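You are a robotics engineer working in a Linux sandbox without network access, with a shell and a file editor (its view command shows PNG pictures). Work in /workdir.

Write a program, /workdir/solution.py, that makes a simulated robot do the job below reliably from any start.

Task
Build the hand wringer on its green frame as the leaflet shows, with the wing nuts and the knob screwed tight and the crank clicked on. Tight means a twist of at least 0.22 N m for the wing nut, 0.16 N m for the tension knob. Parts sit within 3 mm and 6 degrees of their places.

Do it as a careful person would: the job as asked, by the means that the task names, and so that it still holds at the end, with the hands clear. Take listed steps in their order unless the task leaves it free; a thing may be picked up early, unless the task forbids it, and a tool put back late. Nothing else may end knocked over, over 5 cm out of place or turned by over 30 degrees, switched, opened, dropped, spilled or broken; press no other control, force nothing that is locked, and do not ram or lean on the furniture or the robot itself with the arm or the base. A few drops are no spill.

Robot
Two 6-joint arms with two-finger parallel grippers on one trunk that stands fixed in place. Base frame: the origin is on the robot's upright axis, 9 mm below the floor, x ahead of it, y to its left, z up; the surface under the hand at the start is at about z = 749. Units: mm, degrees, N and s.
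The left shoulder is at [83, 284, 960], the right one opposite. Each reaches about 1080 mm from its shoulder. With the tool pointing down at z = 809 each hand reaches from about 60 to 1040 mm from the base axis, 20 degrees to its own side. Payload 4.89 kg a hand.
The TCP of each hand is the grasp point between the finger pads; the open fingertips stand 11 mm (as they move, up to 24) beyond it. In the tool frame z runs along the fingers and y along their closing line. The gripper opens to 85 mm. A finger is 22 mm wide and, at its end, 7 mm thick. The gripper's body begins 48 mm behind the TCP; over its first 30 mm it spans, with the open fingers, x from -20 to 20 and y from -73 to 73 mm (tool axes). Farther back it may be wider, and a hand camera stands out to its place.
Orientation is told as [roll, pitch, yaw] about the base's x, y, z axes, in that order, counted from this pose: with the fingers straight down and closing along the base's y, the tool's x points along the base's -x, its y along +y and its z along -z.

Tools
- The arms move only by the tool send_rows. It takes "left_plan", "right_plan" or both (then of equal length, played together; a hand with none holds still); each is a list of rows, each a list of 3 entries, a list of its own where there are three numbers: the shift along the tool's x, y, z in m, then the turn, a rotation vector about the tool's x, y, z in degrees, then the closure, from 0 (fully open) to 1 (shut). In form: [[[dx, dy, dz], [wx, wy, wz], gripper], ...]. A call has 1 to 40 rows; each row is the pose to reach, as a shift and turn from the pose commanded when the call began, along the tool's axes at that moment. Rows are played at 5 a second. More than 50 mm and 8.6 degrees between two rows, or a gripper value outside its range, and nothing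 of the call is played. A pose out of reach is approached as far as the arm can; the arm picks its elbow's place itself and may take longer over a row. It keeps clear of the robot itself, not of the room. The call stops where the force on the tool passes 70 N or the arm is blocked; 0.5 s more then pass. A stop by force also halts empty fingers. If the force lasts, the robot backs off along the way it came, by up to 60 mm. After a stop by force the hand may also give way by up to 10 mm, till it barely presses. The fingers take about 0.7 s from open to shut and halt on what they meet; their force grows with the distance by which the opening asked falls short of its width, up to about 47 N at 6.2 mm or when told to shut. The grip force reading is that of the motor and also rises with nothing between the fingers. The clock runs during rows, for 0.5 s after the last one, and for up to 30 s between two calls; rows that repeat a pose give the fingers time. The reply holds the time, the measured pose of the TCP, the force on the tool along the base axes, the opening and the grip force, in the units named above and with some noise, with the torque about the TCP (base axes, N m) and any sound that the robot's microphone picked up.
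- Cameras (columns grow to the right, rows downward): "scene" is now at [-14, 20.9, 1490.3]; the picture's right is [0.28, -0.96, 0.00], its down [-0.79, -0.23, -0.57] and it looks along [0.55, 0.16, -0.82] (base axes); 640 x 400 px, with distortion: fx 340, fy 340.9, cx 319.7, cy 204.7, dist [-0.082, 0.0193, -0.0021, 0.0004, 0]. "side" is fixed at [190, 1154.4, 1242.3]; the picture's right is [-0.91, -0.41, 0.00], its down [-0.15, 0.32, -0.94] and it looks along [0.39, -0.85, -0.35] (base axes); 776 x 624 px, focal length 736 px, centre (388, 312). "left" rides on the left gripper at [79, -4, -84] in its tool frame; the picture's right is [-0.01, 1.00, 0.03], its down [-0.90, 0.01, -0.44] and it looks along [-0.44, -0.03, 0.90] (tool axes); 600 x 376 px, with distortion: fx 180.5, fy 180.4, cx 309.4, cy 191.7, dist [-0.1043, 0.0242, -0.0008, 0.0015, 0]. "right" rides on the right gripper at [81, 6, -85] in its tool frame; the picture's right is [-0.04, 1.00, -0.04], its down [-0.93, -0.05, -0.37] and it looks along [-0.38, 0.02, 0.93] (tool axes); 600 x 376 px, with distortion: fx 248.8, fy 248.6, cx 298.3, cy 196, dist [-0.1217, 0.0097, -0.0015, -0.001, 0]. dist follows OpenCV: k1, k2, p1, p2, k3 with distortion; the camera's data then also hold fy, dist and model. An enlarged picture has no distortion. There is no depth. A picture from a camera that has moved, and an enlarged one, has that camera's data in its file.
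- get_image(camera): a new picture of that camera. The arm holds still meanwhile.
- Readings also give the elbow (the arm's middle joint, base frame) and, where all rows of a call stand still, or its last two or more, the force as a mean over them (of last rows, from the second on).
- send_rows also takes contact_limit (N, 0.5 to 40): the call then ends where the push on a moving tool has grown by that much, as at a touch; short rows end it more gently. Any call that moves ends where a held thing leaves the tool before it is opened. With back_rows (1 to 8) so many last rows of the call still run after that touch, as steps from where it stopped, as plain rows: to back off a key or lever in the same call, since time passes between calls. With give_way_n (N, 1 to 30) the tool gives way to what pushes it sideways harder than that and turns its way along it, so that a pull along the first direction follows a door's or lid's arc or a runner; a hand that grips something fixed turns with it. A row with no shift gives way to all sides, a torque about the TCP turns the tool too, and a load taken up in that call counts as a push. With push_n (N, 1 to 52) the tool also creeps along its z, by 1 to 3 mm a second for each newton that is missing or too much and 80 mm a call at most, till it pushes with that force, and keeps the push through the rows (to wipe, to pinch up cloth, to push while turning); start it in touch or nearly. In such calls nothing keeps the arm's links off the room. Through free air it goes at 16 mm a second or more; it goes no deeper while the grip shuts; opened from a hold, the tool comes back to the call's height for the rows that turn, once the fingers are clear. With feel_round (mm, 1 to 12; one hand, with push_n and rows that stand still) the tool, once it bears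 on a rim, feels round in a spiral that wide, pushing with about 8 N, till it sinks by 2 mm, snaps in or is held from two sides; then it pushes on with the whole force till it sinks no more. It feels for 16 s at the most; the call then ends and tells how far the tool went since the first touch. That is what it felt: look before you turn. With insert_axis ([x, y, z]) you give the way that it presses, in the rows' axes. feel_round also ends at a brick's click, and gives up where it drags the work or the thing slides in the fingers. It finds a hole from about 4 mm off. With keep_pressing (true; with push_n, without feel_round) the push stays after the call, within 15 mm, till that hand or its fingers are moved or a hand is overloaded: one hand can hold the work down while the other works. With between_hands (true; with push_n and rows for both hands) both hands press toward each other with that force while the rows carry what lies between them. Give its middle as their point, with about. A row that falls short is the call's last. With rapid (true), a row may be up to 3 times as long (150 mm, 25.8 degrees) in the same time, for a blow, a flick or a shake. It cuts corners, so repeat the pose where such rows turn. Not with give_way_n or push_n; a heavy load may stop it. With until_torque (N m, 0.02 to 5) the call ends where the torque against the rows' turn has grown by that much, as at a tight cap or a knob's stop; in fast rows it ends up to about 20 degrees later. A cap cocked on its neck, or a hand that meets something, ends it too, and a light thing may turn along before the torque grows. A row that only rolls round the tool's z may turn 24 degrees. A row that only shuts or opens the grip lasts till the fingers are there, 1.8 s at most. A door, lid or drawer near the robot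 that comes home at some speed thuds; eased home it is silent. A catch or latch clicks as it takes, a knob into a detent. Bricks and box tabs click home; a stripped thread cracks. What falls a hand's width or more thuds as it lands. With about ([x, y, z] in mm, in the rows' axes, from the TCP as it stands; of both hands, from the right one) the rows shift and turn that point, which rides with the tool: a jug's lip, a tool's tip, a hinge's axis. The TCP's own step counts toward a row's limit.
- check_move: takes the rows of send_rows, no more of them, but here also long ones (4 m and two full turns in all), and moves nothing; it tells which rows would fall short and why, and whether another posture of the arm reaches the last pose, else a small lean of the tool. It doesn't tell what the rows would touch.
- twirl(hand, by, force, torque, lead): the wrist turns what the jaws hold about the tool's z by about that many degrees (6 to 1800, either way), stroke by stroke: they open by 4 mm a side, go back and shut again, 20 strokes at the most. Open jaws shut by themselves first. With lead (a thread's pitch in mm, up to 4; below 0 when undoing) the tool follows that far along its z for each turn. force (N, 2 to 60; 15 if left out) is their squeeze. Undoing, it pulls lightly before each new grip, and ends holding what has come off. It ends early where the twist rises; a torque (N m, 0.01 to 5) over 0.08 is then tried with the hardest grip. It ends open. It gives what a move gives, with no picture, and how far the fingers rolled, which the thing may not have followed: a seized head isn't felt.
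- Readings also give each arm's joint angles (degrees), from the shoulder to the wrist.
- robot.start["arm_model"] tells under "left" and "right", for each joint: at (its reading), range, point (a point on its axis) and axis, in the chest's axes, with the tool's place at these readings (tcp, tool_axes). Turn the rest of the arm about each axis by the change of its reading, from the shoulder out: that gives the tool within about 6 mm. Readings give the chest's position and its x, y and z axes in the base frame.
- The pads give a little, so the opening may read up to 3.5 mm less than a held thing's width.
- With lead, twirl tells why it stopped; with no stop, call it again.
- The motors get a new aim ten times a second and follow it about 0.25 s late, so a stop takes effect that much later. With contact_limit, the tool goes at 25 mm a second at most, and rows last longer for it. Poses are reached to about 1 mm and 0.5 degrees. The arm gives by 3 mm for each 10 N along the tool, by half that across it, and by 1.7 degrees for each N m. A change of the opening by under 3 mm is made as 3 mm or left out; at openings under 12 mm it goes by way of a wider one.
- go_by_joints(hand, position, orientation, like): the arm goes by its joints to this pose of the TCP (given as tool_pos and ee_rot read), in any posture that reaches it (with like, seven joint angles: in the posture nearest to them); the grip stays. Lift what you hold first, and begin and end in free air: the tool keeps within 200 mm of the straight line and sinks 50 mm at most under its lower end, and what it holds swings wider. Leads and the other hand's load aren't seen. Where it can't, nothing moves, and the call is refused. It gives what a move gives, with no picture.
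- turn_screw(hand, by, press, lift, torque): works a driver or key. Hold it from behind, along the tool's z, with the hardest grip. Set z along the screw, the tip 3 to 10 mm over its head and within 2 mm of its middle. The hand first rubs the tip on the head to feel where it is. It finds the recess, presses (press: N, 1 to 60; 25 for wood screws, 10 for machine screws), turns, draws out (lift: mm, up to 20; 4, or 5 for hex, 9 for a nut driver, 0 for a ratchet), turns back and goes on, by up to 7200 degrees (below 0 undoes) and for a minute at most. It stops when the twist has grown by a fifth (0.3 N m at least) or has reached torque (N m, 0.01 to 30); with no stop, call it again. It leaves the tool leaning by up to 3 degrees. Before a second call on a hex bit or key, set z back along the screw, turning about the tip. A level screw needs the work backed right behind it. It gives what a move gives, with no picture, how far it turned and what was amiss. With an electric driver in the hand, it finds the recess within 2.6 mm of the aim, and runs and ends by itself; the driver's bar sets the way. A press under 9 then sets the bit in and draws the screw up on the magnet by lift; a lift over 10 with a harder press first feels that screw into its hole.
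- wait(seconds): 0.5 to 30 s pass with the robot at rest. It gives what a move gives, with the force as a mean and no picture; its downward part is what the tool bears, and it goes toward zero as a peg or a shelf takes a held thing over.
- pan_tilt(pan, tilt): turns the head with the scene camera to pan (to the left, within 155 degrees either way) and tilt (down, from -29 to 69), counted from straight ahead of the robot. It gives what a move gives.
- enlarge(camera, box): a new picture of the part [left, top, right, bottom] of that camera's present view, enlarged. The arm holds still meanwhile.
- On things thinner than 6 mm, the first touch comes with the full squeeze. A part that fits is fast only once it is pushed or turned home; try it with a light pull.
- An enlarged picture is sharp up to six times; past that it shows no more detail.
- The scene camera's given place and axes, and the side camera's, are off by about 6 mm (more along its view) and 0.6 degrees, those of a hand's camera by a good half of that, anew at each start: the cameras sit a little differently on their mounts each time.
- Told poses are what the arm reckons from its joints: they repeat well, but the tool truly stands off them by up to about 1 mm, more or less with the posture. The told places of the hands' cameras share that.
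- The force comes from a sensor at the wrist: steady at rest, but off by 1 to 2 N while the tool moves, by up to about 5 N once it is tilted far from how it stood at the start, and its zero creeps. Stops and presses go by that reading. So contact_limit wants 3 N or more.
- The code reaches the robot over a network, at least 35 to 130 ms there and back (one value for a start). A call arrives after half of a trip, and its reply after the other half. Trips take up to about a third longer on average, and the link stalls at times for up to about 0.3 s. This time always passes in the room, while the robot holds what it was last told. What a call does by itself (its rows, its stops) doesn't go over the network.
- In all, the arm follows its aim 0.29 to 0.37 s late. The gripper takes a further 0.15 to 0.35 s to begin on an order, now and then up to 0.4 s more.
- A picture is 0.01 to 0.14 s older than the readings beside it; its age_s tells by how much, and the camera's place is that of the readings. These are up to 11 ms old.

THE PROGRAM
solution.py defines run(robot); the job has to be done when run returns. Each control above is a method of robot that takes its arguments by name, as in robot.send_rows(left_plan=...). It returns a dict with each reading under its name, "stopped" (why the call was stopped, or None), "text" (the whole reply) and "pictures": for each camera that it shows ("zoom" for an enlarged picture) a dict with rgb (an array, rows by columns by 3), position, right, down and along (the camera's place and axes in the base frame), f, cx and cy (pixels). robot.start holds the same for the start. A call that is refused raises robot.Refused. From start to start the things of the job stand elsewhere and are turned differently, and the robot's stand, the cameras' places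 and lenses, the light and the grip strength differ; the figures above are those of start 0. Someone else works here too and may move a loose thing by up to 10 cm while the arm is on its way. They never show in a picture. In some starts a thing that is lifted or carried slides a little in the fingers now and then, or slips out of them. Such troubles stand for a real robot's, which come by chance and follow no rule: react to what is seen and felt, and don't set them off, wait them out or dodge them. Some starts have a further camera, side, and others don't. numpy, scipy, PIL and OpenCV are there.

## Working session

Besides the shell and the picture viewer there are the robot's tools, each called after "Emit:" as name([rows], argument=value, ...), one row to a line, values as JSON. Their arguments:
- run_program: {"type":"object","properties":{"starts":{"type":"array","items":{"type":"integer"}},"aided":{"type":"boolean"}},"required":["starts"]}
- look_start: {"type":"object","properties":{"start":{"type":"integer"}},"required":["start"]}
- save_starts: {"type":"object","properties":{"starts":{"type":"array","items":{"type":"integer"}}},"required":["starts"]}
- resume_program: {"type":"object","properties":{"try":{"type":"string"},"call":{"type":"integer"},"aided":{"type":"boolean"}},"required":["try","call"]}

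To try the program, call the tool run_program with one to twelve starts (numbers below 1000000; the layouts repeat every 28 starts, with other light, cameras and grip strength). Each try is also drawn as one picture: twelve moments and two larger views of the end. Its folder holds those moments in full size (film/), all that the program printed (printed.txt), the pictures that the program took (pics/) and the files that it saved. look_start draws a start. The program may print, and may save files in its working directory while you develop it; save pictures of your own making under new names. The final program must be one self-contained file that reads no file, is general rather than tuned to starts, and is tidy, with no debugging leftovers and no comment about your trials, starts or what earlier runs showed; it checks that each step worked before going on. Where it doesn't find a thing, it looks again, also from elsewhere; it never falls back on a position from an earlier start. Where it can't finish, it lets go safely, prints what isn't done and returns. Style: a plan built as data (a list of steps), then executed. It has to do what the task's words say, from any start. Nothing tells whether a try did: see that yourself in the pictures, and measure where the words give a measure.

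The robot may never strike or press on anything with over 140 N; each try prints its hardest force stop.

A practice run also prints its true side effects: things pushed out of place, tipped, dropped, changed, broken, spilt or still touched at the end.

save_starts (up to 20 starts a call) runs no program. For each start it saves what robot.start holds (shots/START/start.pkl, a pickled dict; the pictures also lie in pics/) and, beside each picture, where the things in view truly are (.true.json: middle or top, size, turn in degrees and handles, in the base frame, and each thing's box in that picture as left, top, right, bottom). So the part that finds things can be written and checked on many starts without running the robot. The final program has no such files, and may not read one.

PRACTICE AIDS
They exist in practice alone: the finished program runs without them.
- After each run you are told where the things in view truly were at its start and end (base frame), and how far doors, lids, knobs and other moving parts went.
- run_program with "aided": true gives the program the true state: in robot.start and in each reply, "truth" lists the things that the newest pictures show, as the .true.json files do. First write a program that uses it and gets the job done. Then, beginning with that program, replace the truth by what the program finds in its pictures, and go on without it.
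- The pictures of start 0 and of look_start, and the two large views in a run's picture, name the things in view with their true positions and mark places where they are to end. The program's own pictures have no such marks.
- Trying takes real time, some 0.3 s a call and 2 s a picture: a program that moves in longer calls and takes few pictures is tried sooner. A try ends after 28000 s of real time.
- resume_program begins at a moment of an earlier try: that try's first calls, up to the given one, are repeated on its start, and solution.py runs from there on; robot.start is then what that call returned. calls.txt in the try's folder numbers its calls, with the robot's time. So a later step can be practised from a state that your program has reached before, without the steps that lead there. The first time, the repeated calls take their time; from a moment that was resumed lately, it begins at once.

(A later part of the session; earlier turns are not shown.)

```bash
cd /workdir/dev; sed -n 328,356p p1_geom.py; cat p3_robot.py p5b_survey.py
```

```text
                vote = trust * np.exp(-0.5 * (miss / max(width * narrowing, 0.7)) ** 2)
                pick = vote.argmax(1)[:, None]
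                miss, vote = np.take_along_axis(miss, pick, 1)[:, 0], np.take_along_axis(vote, pick, 1)[:, 0]
                length = shape.weight[index]
                lhs += slope.T @ (slope * (0.5 * vote * length)[:, None])
                rhs += slope.T @ (miss * 0.5 * vote * length)
                held += (length * outline * np.minimum(1, 3 * vote)) @ (np.abs(miss) < max(1.5, width / 2)), length @ np.sqrt(vote)
                shown += length @ outline, length.sum()
            x = x + np.linalg.solve(lhs, rhs)
    return Fit(x, *held / shown)


def shaken(fit, views, shape, place, spread, screens):
    """The best of a fit and of further fits from close by, as it may have caught on a neighbouring edge."""
    sizes = np.r_[[1.6] * 3, [min(8, 100 / shape.radius)] * 3, np.zeros(len(spread) - 6)]
    starts = [fit.x + sign * step for step in np.diag(sizes)[(np.array(spread) >= 1) & (sizes > 0)] for sign in (-1, 1)]
    return max([fit] + [fit_edges(views, shape, place, spread, (1.2, 0.8, 0.6), screens, start) for start in starts],
               key=lambda other: other.merit)


def refine(views, shape, pose, spread, reaches, screens=(), axes=None, shake=False):
    """The shape's pose fitted to the pictures, and the fit's support. The six spreads count about the shape's
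    middle, along the given axes (those of the base if none are given)."""
    pivot = shift(*apply(pose, shape.centre))
    if axes is not None:
        pivot[:3, :3] = axes[:3, :3]
    rest = inv(pivot) @ pose

    def place(x, picture):


# ---------------------------------------------------------------- the arms and cameras

class Trouble(Exception):
    """Something did not go as it should; the step looks again and retries."""


DOWN = turn(y=180)
SCATTER = np.diag([0.3, 0.3, 0.3, 0.2, 0.2, 0.2]) ** 2


def upright_tool(x, y, z, yaw=0.0):
    return shift(x, y, z) @ turn(z=yaw) @ DOWN


def between(A, B, length=40.0, angle=7.5):
    """Poses in even steps from A (left out) to B."""
    d = six_of(inv(A) @ B)
    n = max(1, math.ceil(np.linalg.norm(d[:3]) / length), math.ceil(np.linalg.norm(d[3:]) / angle))
    return [A @ motion(d * k / n) for k in range(1, n + 1)]


def enlarged(robot, camera, view, points, margin):
    """An enlarged picture of the part of the view that holds the points."""
    near = np.atleast_2d(points)
    near = near[(near - view.pose[:3, 3]) @ view.pose[:3, 2] > 25]
    size = np.array([view.width, view.height], float)
    uv = np.clip(view.project(near), 0, size) if len(near) else np.array([[0, 0], size])
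    pad = margin * view.scale(near.mean(0)) if len(near) else 0
    half = size / 2 * np.clip(((np.ptp(uv, axis=0) + 2 * pad) / size).max(), 1 / 6, 1)
    if half[0] > 0.42 * size[0]:
        return robot.get_image(camera=camera)["pictures"][camera]
    middle = np.clip((uv.min(0) + uv.max(0)) / 2, half, size - half)
    return robot.enlarge(camera=camera, box=[int(v) for v in np.r_[middle - half, middle + half]])["pictures"]["zoom"]


class Arm:
    def __init__(self, robot, name):
        self.robot, self.name = robot, name
        self.side = 1 if name == "left" else -1
        model = robot.start["arm_model"][name]
        point, axis = np.array(model["point"]) + robot.start["chest position"], np.array(model["axis"])
        across, wrist = axis[1], point[6] + axis[6] * ((point[5] - point[6]) @ axis[6])
        self.shoulder = np.r_[point[0, :2], point[1, 2]]
        self.upper, self.fore, self.knuckle = (np.linalg.norm(np.cross(b - a, across)) for a, b in
                                               ((point[1], point[3]), (point[3], point[4]), (point[4], wrist)))
        self.offset = (wrist - point[0]) @ across
        self.hand = np.linalg.norm(np.array(model["tcp"]) + robot.start["chest position"] - wrist)
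        self.sense = -np.sign(axis[6] @ (np.array(model["tcp"]) + robot.start["chest position"] - wrist))
        self.closure, self.load = 0.0, None
        self.barred = []          # places beyond which the wrist did not get
        self.leeway = 0           # by how much it may go beyond what is easy for it
        self.read(robot.start)
        self.aim, self.doubt = self.pose, 0.05 * SCATTER
        self.view = Picture(robot.start["pictures"][name])
        self.told_mount = inv(self.pose) @ self.view.pose
        self.mount = self.told_mount.copy()

    def read(self, reply):
        self.pose = shift(*reply[self.name + "_tool_pos"])
        self.pose[:3, :3] = Rotation.from_euler("xyz", reply[self.name + "_ee_rot"], degrees=True).as_matrix() @ DOWN[:3, :3]
        self.gap = reply[self.name + "_finger_gap"]
        self.force = np.array(reply[self.name + "_contact_force"])
        self.torque = np.array(reply[self.name + "_wrist_torque"])
        self.spin = self.sense * reply[self.name + "_joint angles"][-1]
        self.reply = reply
        return reply

    def posture(self, tool):
        """For a pose of the tool: the arm's heading, the wrist's spin and points along the arm's last links,
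        or None where the arm cannot take it with ease."""
        z = tool[:3, 2]
        wrist = tool[:3, 3] - self.hand * z
        span = wrist - self.shoulder
        if math.hypot(*span[:2]) < abs(self.offset) + 60 or (wrist[0] < 230 - self.leeway and abs(wrist[1]) < 300) \
                or any(np.linalg.norm(wrist - point) < 45 - self.leeway for point in self.barred):
            return None
        course = math.atan2(span[1], span[0]) - math.asin(self.offset / math.hypot(*span[:2]))
        ahead = np.array([math.cos(course), math.sin(course), 0])
        across = np.array([-ahead[1], ahead[0], 0])
        if abs(z @ across) > 0.93 + self.leeway / 3000:
            return None
        link = unit(np.cross(z, across))
        knuckle = wrist - self.knuckle * link
        r, h = (knuckle - self.shoulder) @ ahead, knuckle[2] - self.shoulder[2]
        cosine = (r * r + h * h - self.upper ** 2 - self.fore ** 2) / (2 * self.upper * self.fore)
        if not -0.88 - self.leeway / 3000 < cosine < 0.975 + min(self.leeway, 45) / 3000:
            return None
        bend = math.acos(cosine)
        lean = math.atan2(r, h) - math.atan2(self.fore * math.sin(bend), self.upper + self.fore * cosine)
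        pitch = math.degrees(lean + bend + math.atan2(link[2], link @ ahead))
        spin = math.degrees(math.atan2(-np.cross(link, tool[:3, 0]) @ -z, -link @ tool[:3, 0]))
        if not -55 < pitch < 262:
            return None
        elbow = self.shoulder + self.upper * (math.sin(lean) * ahead + math.cos(lean) * Z)
        forearm = knuckle - self.offset * across
        outward = -np.sign(self.offset) * across
        links = ((wrist + 45 * z, wrist - 20 * z), (wrist, knuckle - 20 * link), (knuckle, forearm + 25 * outward), (forearm, elbow))
        links = np.vstack([np.linspace(a, b, 2 + int(np.linalg.norm(a - b) / 35)) for a, b in links])
        if np.linalg.norm(links[:, :2] - self.shoulder[:2] * [1, -1], axis=1).min() < 300 - self.leeway:
            return None
        return math.degrees(course), spin, links

    def reckon(self, aim, doubt=0.0, at_rest=True):
        """Rows count from the commanded pose, which is not told: it is tracked, and drawn toward the measured one."""
        step = inv(self.aim) @ aim
        carry = np.kron(np.eye(2), step[:3, :3].T)
        carry[:3, 3:] = step[:3, :3].T @ np.cross(np.radians(step[:3, 3]), np.eye(3))
        self.aim, self.doubt = aim, carry @ self.doubt @ carry.T + (doubt + 0.003) * SCATTER
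        miss = six_of(inv(aim) @ self.pose)
        if np.linalg.norm(miss[:3]) > 12: say("  MISS", self.robot._n, miss, at_rest, self.force, self.reply[self.name + "_joint angles"])      # dev
        if at_rest and np.linalg.norm(self.force[:2]) < 4 and abs(self.force[2]) < 9:
            if miss @ np.linalg.solve(self.doubt + SCATTER, miss) > 40:
                self.doubt += 20 * SCATTER
            gain = self.doubt @ np.linalg.inv(self.doubt + SCATTER)
            self.aim, self.doubt = aim @ motion(gain @ miss), self.doubt - gain @ self.doubt

    def halted(self, expected):
        """Whether the last call stopped early, as it might. Any other stop is trouble, and so is a load that is gone."""
        stopped = self.reply["stopped"] or ""
        if self.load and (self.gap < self.load.gap - 4 or "left the tool" in stopped):
            say("  SLIP", self.robot._n, stopped[:60], self.gap, self.load.gap, self.pose[:3, 3], self.pose[:3, 3] - self.load.thing.centre)      # dev
            raise Trouble("the %s slipped from the fingers" % self.load.thing.kind.name)
        if stopped and not expected:
            raise Trouble(stopped)
        return bool(stopped)

    def follow(self, poses, gap=None, settle=0, **stops):
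        """Plays the poses, as rows; returns whether one of the stops ended them."""
        if gap is not None:
            self.closure = float(np.clip(1 - gap / FULL_GAP, 0, 1))
        poses = list(poses) + [poses[-1]] * settle
        while poses:
            back, rows = inv(self.aim), []
            for pose in poses[:40]:
                d = six_of(back @ pose)
                if np.linalg.norm(d[3:]) > 165:
                    break
                rows.append([(d[:3] / 1000).tolist(), d[3:].tolist(), self.closure])
            if self.read(self.robot.send_rows(**{self.name + "_plan": rows}, **stops))["stopped"]:
                line = [T for a, b in zip([self.aim] + poses, poses[:len(rows)]) for T in between(a, b, 0.5, 0.5)]
                self.reckon(min(line, key=lambda T: sum(apart(T, self.pose))), 2)
            else:
                self.reckon(poses[len(rows) - 1], at_rest=len(rows) == len(poses))
            if self.halted(stops):
                return True
            if sum(apart(self.pose, poses[len(rows) - 1])) > 40:
                self.barred.append(self.pose[:3, 3] - self.hand * self.pose[:3, 2])
                self.reckon(self.pose, 2)
                raise Trouble("the %s arm fell short" % self.name)
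            poses = poses[len(rows):]
            if poses:
                poses = between(self.aim, poses[0], 48, 8.4) + poses[1:]
        return False

    def move(self, goal, length=40.0, angle=7.5, **options):
        return self.follow(between(self.aim, goal, length, angle), **options)

    def settle_at(self, goal):
        """Goes gently to a nearby pose, exactly if it is in free air."""
        for _ in range(3):
            if self.move(goal, 5, 2, settle=1, contact_limit=12) or apart(self.pose, goal)[0] < 0.7:
                break

    def feel_to(self, goal, limit=6.0, length=3.0):
        """Goes straight to the pose, slowly; returns whether the tool met something on the way."""
        return self.move(goal, length, 1.5, contact_limit=limit)

    def roll(self, angle, step=22.5, pitch=0.0, **stops):
        """Turns the tool about its own axis, along a thread of that pitch; returns whether a stop ended the turn."""
        count = max(1, math.ceil(abs(angle) / step))
        for turns in np.array_split(np.full(count, angle / count), math.ceil(count / 40)):
            before = self.spin
            rows = [[[0, 0, pitch * a / 360e3], [0, 0, a], self.closure] for a in turns.cumsum().tolist()]
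            stopped = self.read(self.robot.send_rows(**{self.name + "_plan": rows}, **stops))["stopped"]
            done = before - self.spin if stopped else turns.sum()
            self.reckon(self.aim @ shift(z=pitch * done / 360) @ turn(z=done), 2 if stopped else 0)
            if self.halted(stops):
                return True
        return False

    def retreat(self, length=50):
        """Draws the hand back along its fingers, as far as the arm goes with ease."""
        poses = between(self.aim, self.aim @ shift(z=-length), 15)
        self.follow(poses[:2] + list(itertools.takewhile(self.posture, poses[2:])), settle=1)

    def set_gap(self, gap):
        self.follow([self.aim], gap)

    def look(self, points, margin=12.0):
        self.view.pose = self.pose @ self.mount
        data = enlarged(self.robot, self.name, self.view, points, margin)
        tool = camera_pose(data) @ inv(self.told_mount)
        return Picture(data, tool @ self.mount, tool)

    def screen(self, picture):
        return gripper(round(min(max(self.gap, 0), FULL_GAP)), False), picture.tool


# ---------------------------------------------------------------- looking round

def variety(tools):
    """How much the orientations of these poses differ, about all axes."""
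    turns = np.array([tool[:3, :3] for tool in tools])
    turns -= turns.mean(0)
    return round(np.linalg.det(np.einsum("kij,kil->jl", turns, turns) + 0.01 * np.eye(3)), 9)


class Surveyor(World):
    def viewpoints(self, arm, target, length, leans=(0, 18, 36), margin=25):
        """The tool's poses from which its camera, at that length, has the target well clear of the fingers."""
        aim = arm.mount[:3, 3] + length * np.array([-0.26, 0, 0.966])
        for yaw, lean in itertools.product(sorted(range(-150, 181, 30), key=abs), leans):
            tool = shift(*target) @ turn(z=yaw) @ turn(y=-lean) @ DOWN @ shift(*-aim)
            if self.is_clear(arm, [tool], FULL_GAP, margin) and abs(arm.posture(tool)[1]) < 160:
                yield tool

    def overhead(self, picture, space, arm=None, but=None):
        return Overhead(picture, space, self.screens(picture, arm, but))

    def find_frame(self):
        """Finds the frame and the leaflet roughly, with the head's camera."""
        for arm in self.arms:
            self.go(arm, None, FULL_GAP)
        space = box((350, 1150), (-400, 600), (self.table, self.table + 260))
        for pan, tilt in ((12, 50), (-5, 42), (25, 56)):
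            self.robot.pan_tilt(pan=pan, tilt=tilt)
            view = self.overhead(Picture(self.robot.get_image(camera="scene")["pictures"]["scene"]), space)
            keep("scene", view.source)
            for kind, least in ((FRAME, 0.4), (LEAFLET, 0.28)):
                if not self.of(kind):
                    self.things += [Thing(kind, pose, "fixed") for _, pose, _ in search([view], [kind], [], (least,))]
            if len(self.things) == 2:
                break
        if not self.of(FRAME):
            raise Trouble("the frame is not in sight")
        self.frame = self.of(FRAME)[0]

    def view_frame(self):
        """Pictures of the frame from all round, each with its arm and with the frame's pose as it shows there."""
        views = []
        for arm in self.arms:
            choice, tools = list(self.viewpoints(arm, self.frame.centre, 390, margin=40)), []
            while choice and len(tools) < 4:
                tools.append(choice.pop(int(np.argmax([variety(tools + [tool]) for tool in choice]))))
            for tool in sorted(tools, key=lambda T: arm.side * arm.posture(T)[1]):
                try:
                    self.go(arm, tool, FULL_GAP)
                except Trouble:
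                    continue
                picture = arm.look(self.frame.corners, 25)
                view = self.overhead(picture, self.around(self.frame.centre, 220, STUD_TOP), arm, self.frame)
                pose, ray = view.match(FRAME, [self.frame.pose], 55)[0][1], unit(self.frame.centre - picture.pose[:3, 3])
                for depth in (0, -10, 10, -20, 20):
                    fit, support = refine([picture], FRAME.shape, shift(*ray * depth) @ pose, (8, 8, 8, 0.5, 0.5, 2),
                                          (8, 6, 4, 3, 2, 1.5, 1), [arm.screen(picture)])
                    if support > 0.68:
                        self.frame.pose = upright(fit)
                        views.append((picture, arm, fit))
                        break
                say("frame view", arm.name, support, depth, six_of(fit))
        return views

    def calibrate(self, views):
        """Finds the frame exactly, and how each hand's camera truly sits."""
        if any(sum(arm is other for _, other, _ in views) < 2 for arm in self.arms):
            raise Trouble("the frame does not show well enough")
        hand = {id(picture): self.arms.index(arm) for picture, arm, _ in views}
        start, spread, marks = self.frame.pose, np.array([8, 8, 8, 2] + [3, 3, 3, 0.35, 0.35, 0.35] * 2), FRAME.shape.skin[::20]

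        def frame_pose(x):
            return start @ motion(np.r_[x[:3], 0, 0, x[3]])

        def mount(x, k):
            return self.arms[k].told_mount @ motion(x[4 + 6 * k:10 + 6 * k])

        def in_camera(x, picture):
            return inv(picture.tool @ mount(x, hand[id(picture)])) @ frame_pose(x)

        def misfit(x):
            return np.concatenate([x / spread] + [(p.pixels(apply(in_camera(x, p), marks)) - p.project(apply(fit, marks))).ravel()
                                                  for p, _, fit in views])
        rough = least_squares(misfit, np.zeros(len(spread)), loss="soft_l1", x_scale=spread).x
        fine = fit_edges([view[0] for view in views], FRAME.shape, lambda x, p: in_camera(rough + x, p), spread / 3, (2, 1.2, 0.8)).x
        self.frame.pose = frame_pose(rough + fine)
        for k, arm in enumerate(self.arms):
            arm.mount = mount(rough + fine, k)
        for picture, arm, _ in views:
            picture.pose = picture.tool @ arm.mount
            keep("cal", picture)
        say("calibrated", (rough + fine)[4:], np.abs(fine).max(), six_of(self.frame.pose))

    def around(self, point, reach, height=110):
        return box(pm(reach), pm(reach), (0, height)) + [point[0], point[1], self.table]

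    def look_down(self, spot, length, half, turned=0):
        """A picture of the table round the spot from above, with the arm that took it, if a hand gets there."""
        target = np.r_[spot[:2], self.table]
        for arm in sorted(self.arms, key=lambda arm: np.linalg.norm(arm.shoulder - target)):
            tools = list(itertools.islice(self.viewpoints(arm, target, length, (-10, 8, 25), 30), 4 * turned + 1))
            if tools and not arm.load and self.way_to(arm, tools[-1]):
                self.go(arm, tools[-1], FULL_GAP)
                patch = shift(*target) @ turn(z=heading(tools[-1][:3, 0]))
                picture = arm.look(apply(patch, box(pm(0.6 * half), pm(half), (0,))), 0)
                keep("sweep", picture)
                return [(picture, arm)]
        return []

    def missing(self):
        return [kind for kind in LOOSE for _ in range(kind.count - len(self.of(kind)))]

    def add_found(self, views, wanted, leasts):
        for kind, pose, score in search(views, wanted, self.screens(None), leasts):
            self.things.append(Thing(kind, pose))
            self.things[-1].score = score

    def take_stock(self, shots):
        """Finds whatever is not yet known in the pictures, the large things first."""
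        space = box((-370, 340), (-660, 620), (0, 110)) + self.frame.pose[:3, 3]
        views = [self.overhead(picture, space, arm) for picture, arm in shots]
        self.add_found(views, [kind for kind in self.missing() if kind.shape.radius > 35], (0.6, 0.47))
        rollers = self.of(GREY, "loose") + self.of(WHITE, "loose")
        if len(rollers) == 2 and not self.of(CRADLE):
            x, y, _ = (rollers[0].pose + rollers[1].pose)[:3, 3] / 2
            self.things.append(Thing(CRADLE, shift(x, y, self.table) @ turn(z=heading(rollers[0].pose[:3, 0])), "fixed"))
            for view in views:
                view.cover(CRADLE.shape, self.things[-1].pose)
        self.add_found(views, self.missing(), (0.5, 0.42))

    def place_leaflet(self, shots):
        for leaflet in self.of(LEAFLET):
            space = self.around(leaflet.centre, 260, 200)
            views = [self.overhead(picture, space, arm, leaflet) for picture, arm in shots]
            for view in views:
                view.maps["print"] //= 10
            pivot = shift(*leaflet.centre)
            poses = [pivot @ turn(z=yaw) @ inv(pivot) @ lifted(leaflet.pose, self.table - leaflet.pose[2, 3]) for yaw in range(-10, 11, 2)]
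            starts = sorted((max(view.match(LEAFLET, poses, 45), key=lambda m: m[0]) for view in views), key=lambda m: -m[0])
            fits = []
            for start in [shift(dx) @ pose for _, pose, _ in starts[:3] for dx in (0, 12)] + poses[::2]:
                fits.append(refine([view.source for view in views], LEAFLET.shape, start, (15, 15, 0.3, 0.05, 0.05, 8),
                                   (18, 12, 8, 5, 3, 2), [(FRAME.shape, self.frame.pose)]))
                if fits[-1][1] > 0.62:
                    break
            say("leaflet", [(round(f[1], 2), six_of(f[0])[[0, 1, 5]]) for f in fits])
            leaflet.pose = max(fits, key=lambda fit: fit[1])[0]

    def scan_table(self, turned=0):
        offsets = ((-160, -400), (90, -380), (-190, -20), (170, 0), (110, 400), (-160, 380))
        return [shot for offset in offsets for shot in self.look_down(self.frame.pose[:2, 3] + offset, 470 - 70 * turned, 320, turned)]

    def survey(self):
        self.find_frame()
        views = self.view_frame()
        self.calibrate(views)
        shots = [view[:2] for view in views] + self.scan_table()
        self.place_leaflet(shots)
        self.take_stock(shots)
        if self.missing():
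            self.take_stock(self.scan_table(1))
        self.area = np.vstack([thing.corners[:, :2] for thing in self.things if thing.kind is not LEAFLET])
        say("survey", [(t.kind.name, round(t.score, 2)) for t in self.things if getattr(t, "score", 1) < 0.5], [k.name for k in self.missing()])

    def share_shown(self, eye, thing, but):
        """How much of the thing is not hidden from the eye by the others."""
        points = apply(thing.pose, thing.kind.shape.skin[::len(thing.kind.shape.skin) // 60 + 1])
        shown = np.ones(len(points), bool)
        for shape, pose in self.screens(None, but=but):
            shown &= ~shape.hides(apply(inv(pose), eye), apply(inv(pose), points))
        return shown.mean()

    def round_trip(self, thing, count, but):
        """Takes a hand to so many places round the thing from which it shows well, and yields the arm at each."""
        choices, rays, last = [], [], None
        for arm, length in itertools.product(self.arms, thing.kind.shape.radius + np.array((190, 280, 380))):
            for tool in self.viewpoints(arm, thing.centre, length, (-10, 10, 30), 15) if not arm.load else ():
                eye = apply(tool, arm.mount[:3, 3])
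                choices.append((self.share_shown(eye, thing, but) - length / 600, unit(eye - thing.centre), arm, tool))
        while choices and len(rays) < count:
            worth = [shown + 0.15 * (arm is last) + 0.8 * min([np.linalg.norm(ray - other) for other in rays] or [ray[2]])
                     for shown, ray, arm, _ in choices]
            _, ray, arm, tool = choices.pop(int(np.argmax(worth)))
            if self.way_to(arm, tool):
                self.go(arm, tool, FULL_GAP)
                rays.append(ray)
                last = arm
                yield arm

    def inspect(self, thing):
        """Looks at a thing closely, from several sides, to tell how it lies; returns whether it is what it seemed."""
        space = self.around(thing.centre, thing.kind.shape.radius + 30, 40)
        views = []
        for arm in self.round_trip(thing, 3, thing):
            picture = arm.look(space, 0)
            views.append(Overhead(picture, space, [(UPPER_FRAME, self.frame.pose), arm.screen(picture)]))
        if not views:
            return False
        guess = thing.pose      # dev
        thing.pose, support = best_pose(views, thing.kind, thing.pose, self.backdrop(thing))
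        score = rate(views, thing.kind, thing.pose)
        say(" inspect", thing.kind.name, support, score, thing.centre, thing.pose[2, :3], truth(self, thing, thing.pose))
        inspected(self, views, thing, guess)      # dev
        return support > 0.6 and score > 0.35 and support + score > 1.2

    def backdrop(self, but=None, paint=""):
        """The shapes among which a thing that has fallen is looked for; with a paint, only the frame, the leaflet
        and those of that paint."""
        return [(UPPER_FRAME if t is self.frame else t.kind.shape, t.pose) for t in self.things
                if t is not but and t.state not in ("held", "lost") and (paint in t.kind.paints or t.kind in FACING)]

    def find_again(self, kind, spot):
        """Looks for a thing that is not where it was: round that spot first, then all over the table.
        Returns whether it is found."""
        half, mirages = kind.shape.radius + 120, []
        space = box((-420, 380), (-700, 680), (0, 110)) + self.frame.pose[:3, 3]
        for look in (lambda: self.look_down(spot, 2 * half + 30, 1.6 * half) + self.look_down(spot, 440, 400, 1),
                     self.scan_table, lambda: self.scan_table(1)):
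            shots = look()
            for known in (self.backdrop(), self.backdrop(paint=kind.paints.split()[0])):
                views = [Overhead(picture, space, known + [arm.screen(picture)]) for picture, arm in shots]
                seen = sorted(sightings(views, kind, kind.faces + kind.tumbled, known, 3), key=lambda s: -s[0])
                say(" sightings", kind.name, [(round(s, 2), apply(T, kind.shape.centre)[:2].round().tolist()) for s, T in seen[:5]])
                for score, pose in seen:
                    thing = Thing(kind, pose)
                    if score > 0.38 and all(np.linalg.norm(thing.centre - other) > 25 for other in mirages):
                        mirages.append(thing.centre)
                        self.things.append(thing)
                        if self.inspect(thing):
                            return True
                        self.things.remove(thing)
        return False
```

```bash
cd /workdir/dev; cat p5_world.py; cat x_dev.py lib.py t_cal.py
```

```text
# ---------------------------------------------------------------- what stands where, and the ways between

@dataclass(eq=False)
class Thing:
    kind: Kind
    pose: np.ndarray
    state: str = "loose"      # or "held", "lost", "fitted", "fixed"

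    @property
    def corners(self):
        return apply(self.pose, self.kind.shape.corners)

    @property
    def centre(self):
        return apply(self.pose, self.kind.shape.centre)


@dataclass
class Load:
    thing: Thing
    grasp: Grasp
    pose: np.ndarray          # of the thing, in the tool's axes
    gap: float = 0.0

    def tool_at(self, pose):
        """The tool's pose that brings the thing to this pose."""
        spin = heading((self.grasp.pose @ self.pose)[:3, 0]) if self.thing.kind.round else 0
        return pose @ turn(z=spin) @ inv(self.pose)


def lifted(pose, height):
    return shift(z=height) @ pose


def backed(tool, length):
    return tool @ shift(z=-length)


def lean_and_yaw(tool):
    """The tool's orientation as a lean from straight down, after a turn about the upright."""
    axis = np.cross(-Z, tool[:3, 2])
    lean = unit(axis) * math.degrees(math.atan2(np.linalg.norm(axis), -tool[2, 2]))
    return lean, heading(-(turn(*-lean) @ tool)[:3, 0])


def eased(arm, tool, most):
    """The tool's pose, leaned about its fingertips by as little as brings it within reach."""
    tips, axis = shift(*apply(tool, 15 * Z)), unit(np.cross(tool[:3, 3] - arm.shoulder, Z))
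    leaned = (tips @ turn(*axis * angle) @ inv(tips) @ tool for angle in np.arange(0, most, 0.5))
    return next((pose for pose in leaned if arm.posture(pose)), tool)


BENCH_HEIGHT = 745.0      # a first guess, till the frame is found
MOST_LEEWAY = 70


class World:
    LINK_RADIUS = 62.0

    def __init__(self, robot):
        self.robot = robot
        self.arms = [Arm(robot, "left"), Arm(robot, "right")]
        self.things = []
        self.frame = None

    @property
    def table(self):
        return self.frame.pose[2, 3] if self.frame else BENCH_HEIGHT

    def of(self, kind, state=None):
        return [thing for thing in self.things if thing.kind is kind and state in (None, thing.state)]

    def screens(self, picture, arm=None, but=None):
        """What may hide a thing in this picture."""
        near = [(t.kind.shape, t.pose) for t in self.things if t is not but and t.state != "held"]
        return near + ([arm.screen(picture)] if arm else [])

    def clearance(self, arm, tool, gap, load=None, skip=(), limit=25.0, floor=True):
        """How far the hand, its arm and its load keep from everything, up to the limit; None if out of reach."""
        posture = arm.posture(tool)
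        if posture is None:
            return None
        links = posture[2]
        bodies = [(gripper(round(gap)), tool)] + ([(load.thing.kind.shape, tool @ load.pose)] if load else [])
        if floor:
            limit = min(limit, min(apply(T, s.corners)[:, 2].min() for s, T in bodies) - self.table + 1)
        limit = min(limit, links[:, 2].min() - self.LINK_RADIUS - self.table)
        for thing in self.things:
            if thing.state != "held" and thing not in skip and not (load and thing is load.thing):
                for shape, pose in bodies:
                    limit = distance(shape, pose, thing.kind.shape, thing.pose, limit)
                near = links[np.linalg.norm(links - thing.centre, axis=1) < thing.kind.shape.radius + 80]
                if len(near):
                    skin = apply(thing.pose, thing.kind.shape.skin[::3])
                    limit = min(limit, np.linalg.norm(near[:, None] - skin, axis=2).min() - self.LINK_RADIUS,
                                -thing.kind.shape.depth(apply(inv(thing.pose), near)).max() + 25)
        return limit

    def is_clear(self, arm, tools, gap, margin, **more):
        for tool in tools:
            room = self.clearance(arm, tool, gap, limit=margin, **more)
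            if room is None or room < margin:
                return False
        return True

    def sweep(self, arm, A, B, height):
        """Up from A to the height, across to over B and down; the wrist keeps away from its stop."""
        (lean_a, yaw_a), (lean_b, yaw_b) = lean_and_yaw(A), lean_and_yaw(B)
        ends = [arm.posture(T) for T in (A, B)]
        yaw_a, yaw_b = (yaw if end is None else end[0] + end[1] + wrap(yaw - end[0] - end[1])
                        for yaw, end in zip((yaw_a, yaw_b), ends))
        a, b = np.r_[A[:2, 3], max(height, A[2, 3]), lean_a, yaw_a], np.r_[B[:2, 3], max(height, B[2, 3]), lean_b, yaw_b]
        n = max(1, math.ceil(np.linalg.norm((b - a)[:3]) / 40),
                math.ceil((np.linalg.norm(lean_b - lean_a) + abs(yaw_b - yaw_a)) / 8))
        across = [shift(*v[:3]) @ turn(*v[3:6]) @ turn(z=v[6]) @ DOWN for v in np.linspace(a, b, n + 1)]
        rise = between(A, across[0]) if height > A[2, 3] + 0.5 else []
        sink = between(across[-1], B) if height > B[2, 3] + 0.5 else []
        return rise, across, sink

    def straight_route(self, arm, A, B, gap, load):
        """A low, clear way for the tool up from A, straight across and down to B, or None."""
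        room = [self.clearance(arm, T, gap, load) for T in (A, B)]
        if room[1] is None or (room[0] is None and arm.leeway < MOST_LEEWAY):
            return None
        room = [-99 if r is None else min(r - 1.5, 12) for r in room]
        low, high = sorted((A[2, 3], B[2, 3]))

        @functools.lru_cache(None)
        def free_above(end, height):
            return room[end] == -99 or self.is_clear(arm, [lifted((A, B)[end], height)], gap, min(room[end], 2.5), load=load)
        for height in np.r_[np.arange(high, max(high + 1, self.table + 480), 30), np.arange(high - 50, low - 50, -50)]:
            rise, across, sink = self.sweep(arm, A, B, height)
            postures = [arm.posture(T) for T in across[1:]]
            spun = [posture[1] for posture in postures if posture]
            halves = [T for a, b in zip(across[:-1], across[1:]) for T in between(a, b, 21, 4.2)]
            if all(postures) and np.abs(spun).max() < 174 and (np.abs(np.diff(spun)) < 60).all() \
                    and all(free_above(end, h) for end in (0, 1) for h in range(15, int(height - (A, B)[end][2, 3]) + 1, 15)) \
                    and self.is_clear(arm, halves[:-1], gap, max(room) if np.linalg.norm((A - B)[:2, 3]) > 80 else min(room), load=load):
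                return rise + across[1:] + sink
        return None

    def route(self, arm, A, B, gap, load=None):
        """A clear way from A to B, if need be with a step away from the frame or round by the robot's side; or None."""
        way, outward = self.straight_route(arm, A, B, gap, load), self.frame.pose[:3, 0] if self.frame else X
        if way or arm.posture(B) is None:
            return way
        asides = [shift(*outward * length) @ T for length in (-35, 35, -70, 70) for T in (A, B)]
        rounds = [upright_tool(x, arm.side * y, self.table + 350) for x, y in ((470, 250), (400, 60), (560, 480))]
        overs = [eased(arm, upright_tool(*T[:2, 3], self.table + height, lean_and_yaw(T)[1]), 40) for height in (310, 370) for T in (A, B)]
        for via in [backed(A, 60), backed(B, 60)] + overs + asides[:4] + rounds + asides[4:]:
            first = self.is_clear(arm, [via], gap, 4, load=load) and self.straight_route(arm, A, via, gap, load)
            second = first and self.straight_route(arm, via, B, gap, load)
            if second:
                return first + second
        return None

    def way_to(self, arm, goal, gap=None):
        """A clear way from where the hand is, if need be one that is less easy for the arm; or None."""
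        way = None
        for leeway in (0, 15, 35, MOST_LEEWAY):
            arm.leeway = leeway
            way = way or self.route(arm, arm.aim, goal, max(arm.gap, gap or 0, 0), arm.load)
        arm.leeway = 0
        return way

    def park_pose(self, arm):
        return upright_tool(330, arm.side * 740, self.table + 380, arm.side * 45)

    def go(self, arm, goal, gap=None):
        """Takes the tool to the goal, with the other arm out of the way."""
        other = self.arms[1 - self.arms.index(arm)]
        if goal is not None and apart(other.pose, self.park_pose(other))[0] > 20:
            self.go(other, None)
        goal = self.park_pose(arm) if goal is None else goal
        roomy = self.way_to(arm, goal, gap)
        way = roomy or self.way_to(arm, goal)
        if way is None:
            raise Trouble("no clear way for the %s arm" % arm.name)
        arm.follow(way, gap if roomy else None, settle=2)
        if not roomy:
            arm.set_gap(gap)
        if 3 < apart(arm.pose, goal)[0] < 60:
            arm.settle_at(goal)
        if apart(arm.pose, goal)[0] > 8:
            arm.barred.append(backed(goal, arm.hand)[:3, 3])
            raise Trouble("the %s arm fell short" % arm.name)

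# ---- dev helpers
import pickle, os, time
from PIL import Image
np.set_printoptions(precision=2, suppress=True, linewidth=200)
import builtins
def say(*a):
    a=[round(float(v),2) if isinstance(v,(float,np.floating)) else v for v in a]
    if os.environ.get('OFFLINE'): builtins.print(*a)
    else:
        with open('log.txt','a') as f: builtins.print(*a,file=f)
def print(*a,**k):
    builtins.print(*a,**k)
    if not os.environ.get('OFFLINE'): say(*a)
def case(what,w,arm,p,thing,before,after):
    dbg(what+' '+thing.kind.name,p,[(thing.kind.shape,after)])
    with open('cases.pkl','ab') as f: pickle.dump(dict(what=what,n=w.robot._n,arm=arm.name,gap=arm.gap,cam=p.pose,tool=p.tool,kind=thing.kind.name,before=before,after=after,truth=w.robot._truth,things=[(t.kind.name,t.pose,t.state) for t in w.things if t is not thing]),f)
def draw(p, items, scale=1, rot=True):
    im=cv2.resize(p.rgb,None,fx=scale,fy=scale,interpolation=cv2.INTER_CUBIC).copy()
    for shape,T in items:
        idx,uv,n,o=shown_edges(p,shape,inv(p.pose)@T,most=1500)
        for q,oo in zip(uv,o):
            q=(q+0.5)*scale-0.5
            cv2.circle(im,(int(q[0]*16),int(q[1]*16)),10,(255,0,255) if oo else (0,255,255),-1,cv2.LINE_AA,4)
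    return np.ascontiguousarray(im[::-1,::-1] if rot else im)
_n=[0]
def dbg(name,p,items=()):
    Image.fromarray(draw(p,items,rot=p.tool is not None)).save(f'd{_n[0]:03d}_{name.replace(" ","_")}.jpg',quality=90)
T0=time.time()
class Counted:
    """counts calls and remembers the last truth"""
    def __init__(s,robot,n=0): s._r=robot; s._n=n; s.start=robot.start; s.Refused=robot.Refused; s._truth=None; s._clock=0
    def __getattr__(s,k):
        f=getattr(s._r,k)
        def call(**a):
            s._n+=1; _n[0]=s._n
            r=f(**a); s._clock=r.get('clock',s._clock)
            if r.get('truth') and k in ('enlarge','get_image'): s._truth=r['truth']
            if r.get('heard'): say('  HEARD',s._n,r['heard'])
            return r
        return call
def truth(w,thing,pose):
    """true middle minus the believed one (base axes), where the aid is on"""
    T=getattr(w.robot,'_truth',None)
    if isinstance(T,dict): T=T.get('things')
    c=apply(pose,thing.kind.shape.corners); c=(c.min(0)+c.max(0))/2
    d=[np.array(t['centre'])-c for t in T or [] if t.get('name')==thing.kind.name and 'centre' in t]
    return 'TRUE%s'%min(d,key=np.linalg.norm).round(1) if d else ''
def surveyed(w):
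    save_state(w,'cal')
    pickle.dump({'pics':KEPT,'things':[(t.kind.name,t.pose,t.state) for t in w.things]},open('sweep.pkl','wb'))
    say('SURVEY',w.robot._n,w.robot._clock,round(time.time()-T0),round(time.process_time()))
def save_state(w,name):
    st=dict(things=[(t.kind.name,t.pose,t.state) for t in w.things],arms=[(a.mount,a.told_mount,a.closure,None if a.load is None else (w.things.index(a.load.thing),a.load.grasp.pose,a.load.grasp.width,a.load.pose),dict(rgb=a.view.rgb,f=a.view.f[0],fy=a.view.f[1],cx=a.view.centre[0],cy=a.view.centre[1],dist=a.view.dist),a.aim,a.doubt) for a in w.arms],n=w.robot._n,area=w.area)
    pickle.dump(st,open(f'state_{name}.pkl','wb'))
def load_state(robot,path,start,cls=None):
    st=pickle.load(open(path,'rb')); robot=Counted(robot,st['n'])
    class Fake:
        def __getattr__(s,k): return getattr(robot,k)
    f=Fake(); f.start=pickle.load(open(f'/workdir/shots/{start}/start.pkl','rb'))
    w=(cls or Builder)(f); w.robot=robot; w.area=st['area']
    K={k.name:k for k in globals().values() if isinstance(k,Kind)}
    w.things=[Thing(K[n],p,s) for n,p,s in st['things']]; w.frame=[t for t in w.things if t.kind is FRAME][0]
    rep=robot.wait(seconds=0.5)
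    for a,(m,tm,c,l,v,aim,doubt) in zip(w.arms,st['arms']):
        a.robot=robot; a.mount,a.told_mount,a.closure=m,tm,c; a.read(rep); a.aim,a.doubt=aim,doubt
        a.view=Picture(v,np.eye(4))
        if l: a.load=Load(w.things[l[0]],Grasp(l[1],l[2]),l[3])
    return w
def side(w,pts,name,cam='side',margin=20,items=()):
    v=Picture(w.robot.get_image(camera=cam)['pictures'][cam]) if not hasattr(w,'_v'+cam) else getattr(w,'_v'+cam)
    setattr(w,'_v'+cam,v)
    dbg(name,Picture(enlarged(w.robot,cam,v,pts,margin)),items)
KEPT=[]
def pdict(p): return dict(rgb=p.rgb,f=p.f[0],fy=p.f[1],cx=p.centre[0],cy=p.centre[1],dist=p.dist,pose=p.pose,tool=p.tool)
def keep(cam,p,**more): KEPT.append(dict(pdict(p),cam=cam,**more))
def skipped(w,step):
    print('SKIPPED',step.kind.name); w.finish(); return True
def inspected(w,views,thing,guess):
    ims=[]
    for v in views:
        p=v.source; uv=p.project(thing.corners); c=(uv.min(0)+uv.max(0))/2; h=max(np.ptp(uv,axis=0).max()/2*1.5,30); s=150/h
        im=draw(p,[(thing.kind.shape,thing.pose)],s,False); M=np.float32([[1,0,150-(c[0]+.5)*s],[0,1,150-(c[1]+.5)*s]])
        ims.append(cv2.warpAffine(im,M,(300,300))[::-1,::-1])
    Image.fromarray(np.hstack(ims)).save(f'd{_n[0]:03d}_inspect_{thing.kind.name.replace(" ","_")}.jpg',quality=90)
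    with open('inspect.pkl','ab') as f: pickle.dump(dict(n=w.robot._n,kind=thing.kind.name,guess=guess,after=thing.pose,pics=[pdict(v.source) for v in views],truth=w.robot._truth,things=[(t.kind.name,t.pose,t.state) for t in w.things if t is not thing]),f)
import glob,sys,json,os
os.environ["OFFLINE"]="1"
_src=''.join(open('/workdir/dev/'+f).read() for f in open('/workdir/dev/PARTS').read().split()+['x_dev.py'])
open('/tmp/_all.py','w').write(_src)
exec(compile(_src,'/tmp/_all.py','exec'))
K={k.name:k for k in LOOSE}
def pic(d):
    p=Picture({k:d[k] for k in ('rgb','f','fy','cx','cy','dist')},d['pose'],d['tool']); p.cam=d.get('cam'); return p
def truth_things(T):
    table=np.median([t['foot_top_z'][0] for t in T if 'roller' not in t['name']]); out=[]
    for t in T:
        k=K[t['name']]; x,y,z=t['centre']
        yaw=t['yaw']+(0 if k in (GREY,WHITE,NUT,PALE,DARK) else 90)
        out.append(Thing(k,shift(x,y,table)@turn(z=yaw)@k.faces[k is NUT]))
    return table,out
def runpic(run,n,mounts):
    '''picture n of a run, with calibrated camera; mounts = [(mount,told_mount)]*2'''
    R=glob.glob(f'/workdir/runs/{run}')[0]; k=[int(l.split()[0]) for l in open(R+'/calls.txt') if l.split()[-1] in('enlarge','get_image')].index(n)
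    f=[q for q in sorted(glob.glob(R+'/pics/*.png'),key=lambda q:int(q.split('/')[-1].split('_')[0])) if '/000_' not in q][k]; d=json.load(open(f[:-3]+'json')); d['rgb']=np.array(Image.open(f).convert('RGB'))
    return d
def calpic(run,n,state,hand=None):
    '''picture n of a run with its calibrated camera'''
    st=pickle.load(open(state,'rb')); d=runpic(run,n,None)
    m,tm=st['arms'][hand or 0][:2]; tool=camera_pose(d)@inv(tm)
    return Picture(d,tool@m,tool)
def crop(p,items,pts,size=300,pad=1.3):
    uv=p.project(pts); c=(uv.min(0)+uv.max(0))/2; h=np.ptp(uv,axis=0).max()/2*pad; s=size/(2*h)
    im=draw(p,items,s,False); M=np.float32([[1,0,size/2-(c[0]+.5)*s],[0,1,size/2-(c[1]+.5)*s]])
    return cv2.warpAffine(im,M,(size,size))[::-1,::-1]
KA={k.name:k for k in list(globals().values()) if isinstance(k,Kind)}
def cases(run):
    f=open(f'/workdir/runs/{run}/cases.pkl','rb')
    while True:
        try: c=pickle.load(f)
        except EOFError: return
        c['run']=run; yield c
def casepic(c):
    p=Picture(runpic(c['run'],c['n'],None),c['cam'],c['tool'])
    return p,[(KA[n].shape,T) for n,T,s in c['things'] if s!='held']+[(gripper(round(min(max(c['gap'],0),85)),False),c['tool'])]
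# per run and arm: error of 'locate' fits against truth
exec(open('lib.py').read())
for R in sys.argv[1:]:
    run=R.rstrip('/').split('/')[-1]; E={'left':[],'right':[]}
    for c in cases(run):
        T=c['truth']; T=T.get('things') if isinstance(T,dict) else T
        if c['what']!='locate' or 'roller' in c['kind'] or 'nut' in c['kind']: continue
        k=apply(c['after'],KA[c['kind']].shape.corners); k=(k.min(0)+k.max(0))/2
        d=[np.array(t['centre'])-k for t in T or [] if t.get('name')==c['kind']]
        if d and np.linalg.norm(min(d,key=np.linalg.norm))<15: E[c['arm']].append(min(d,key=np.linalg.norm))
    print(run,*[(a,len(e),np.median(e,0).round(1).tolist(),np.std(e,0).round(1).tolist()) for a,e in E.items() if e])
```

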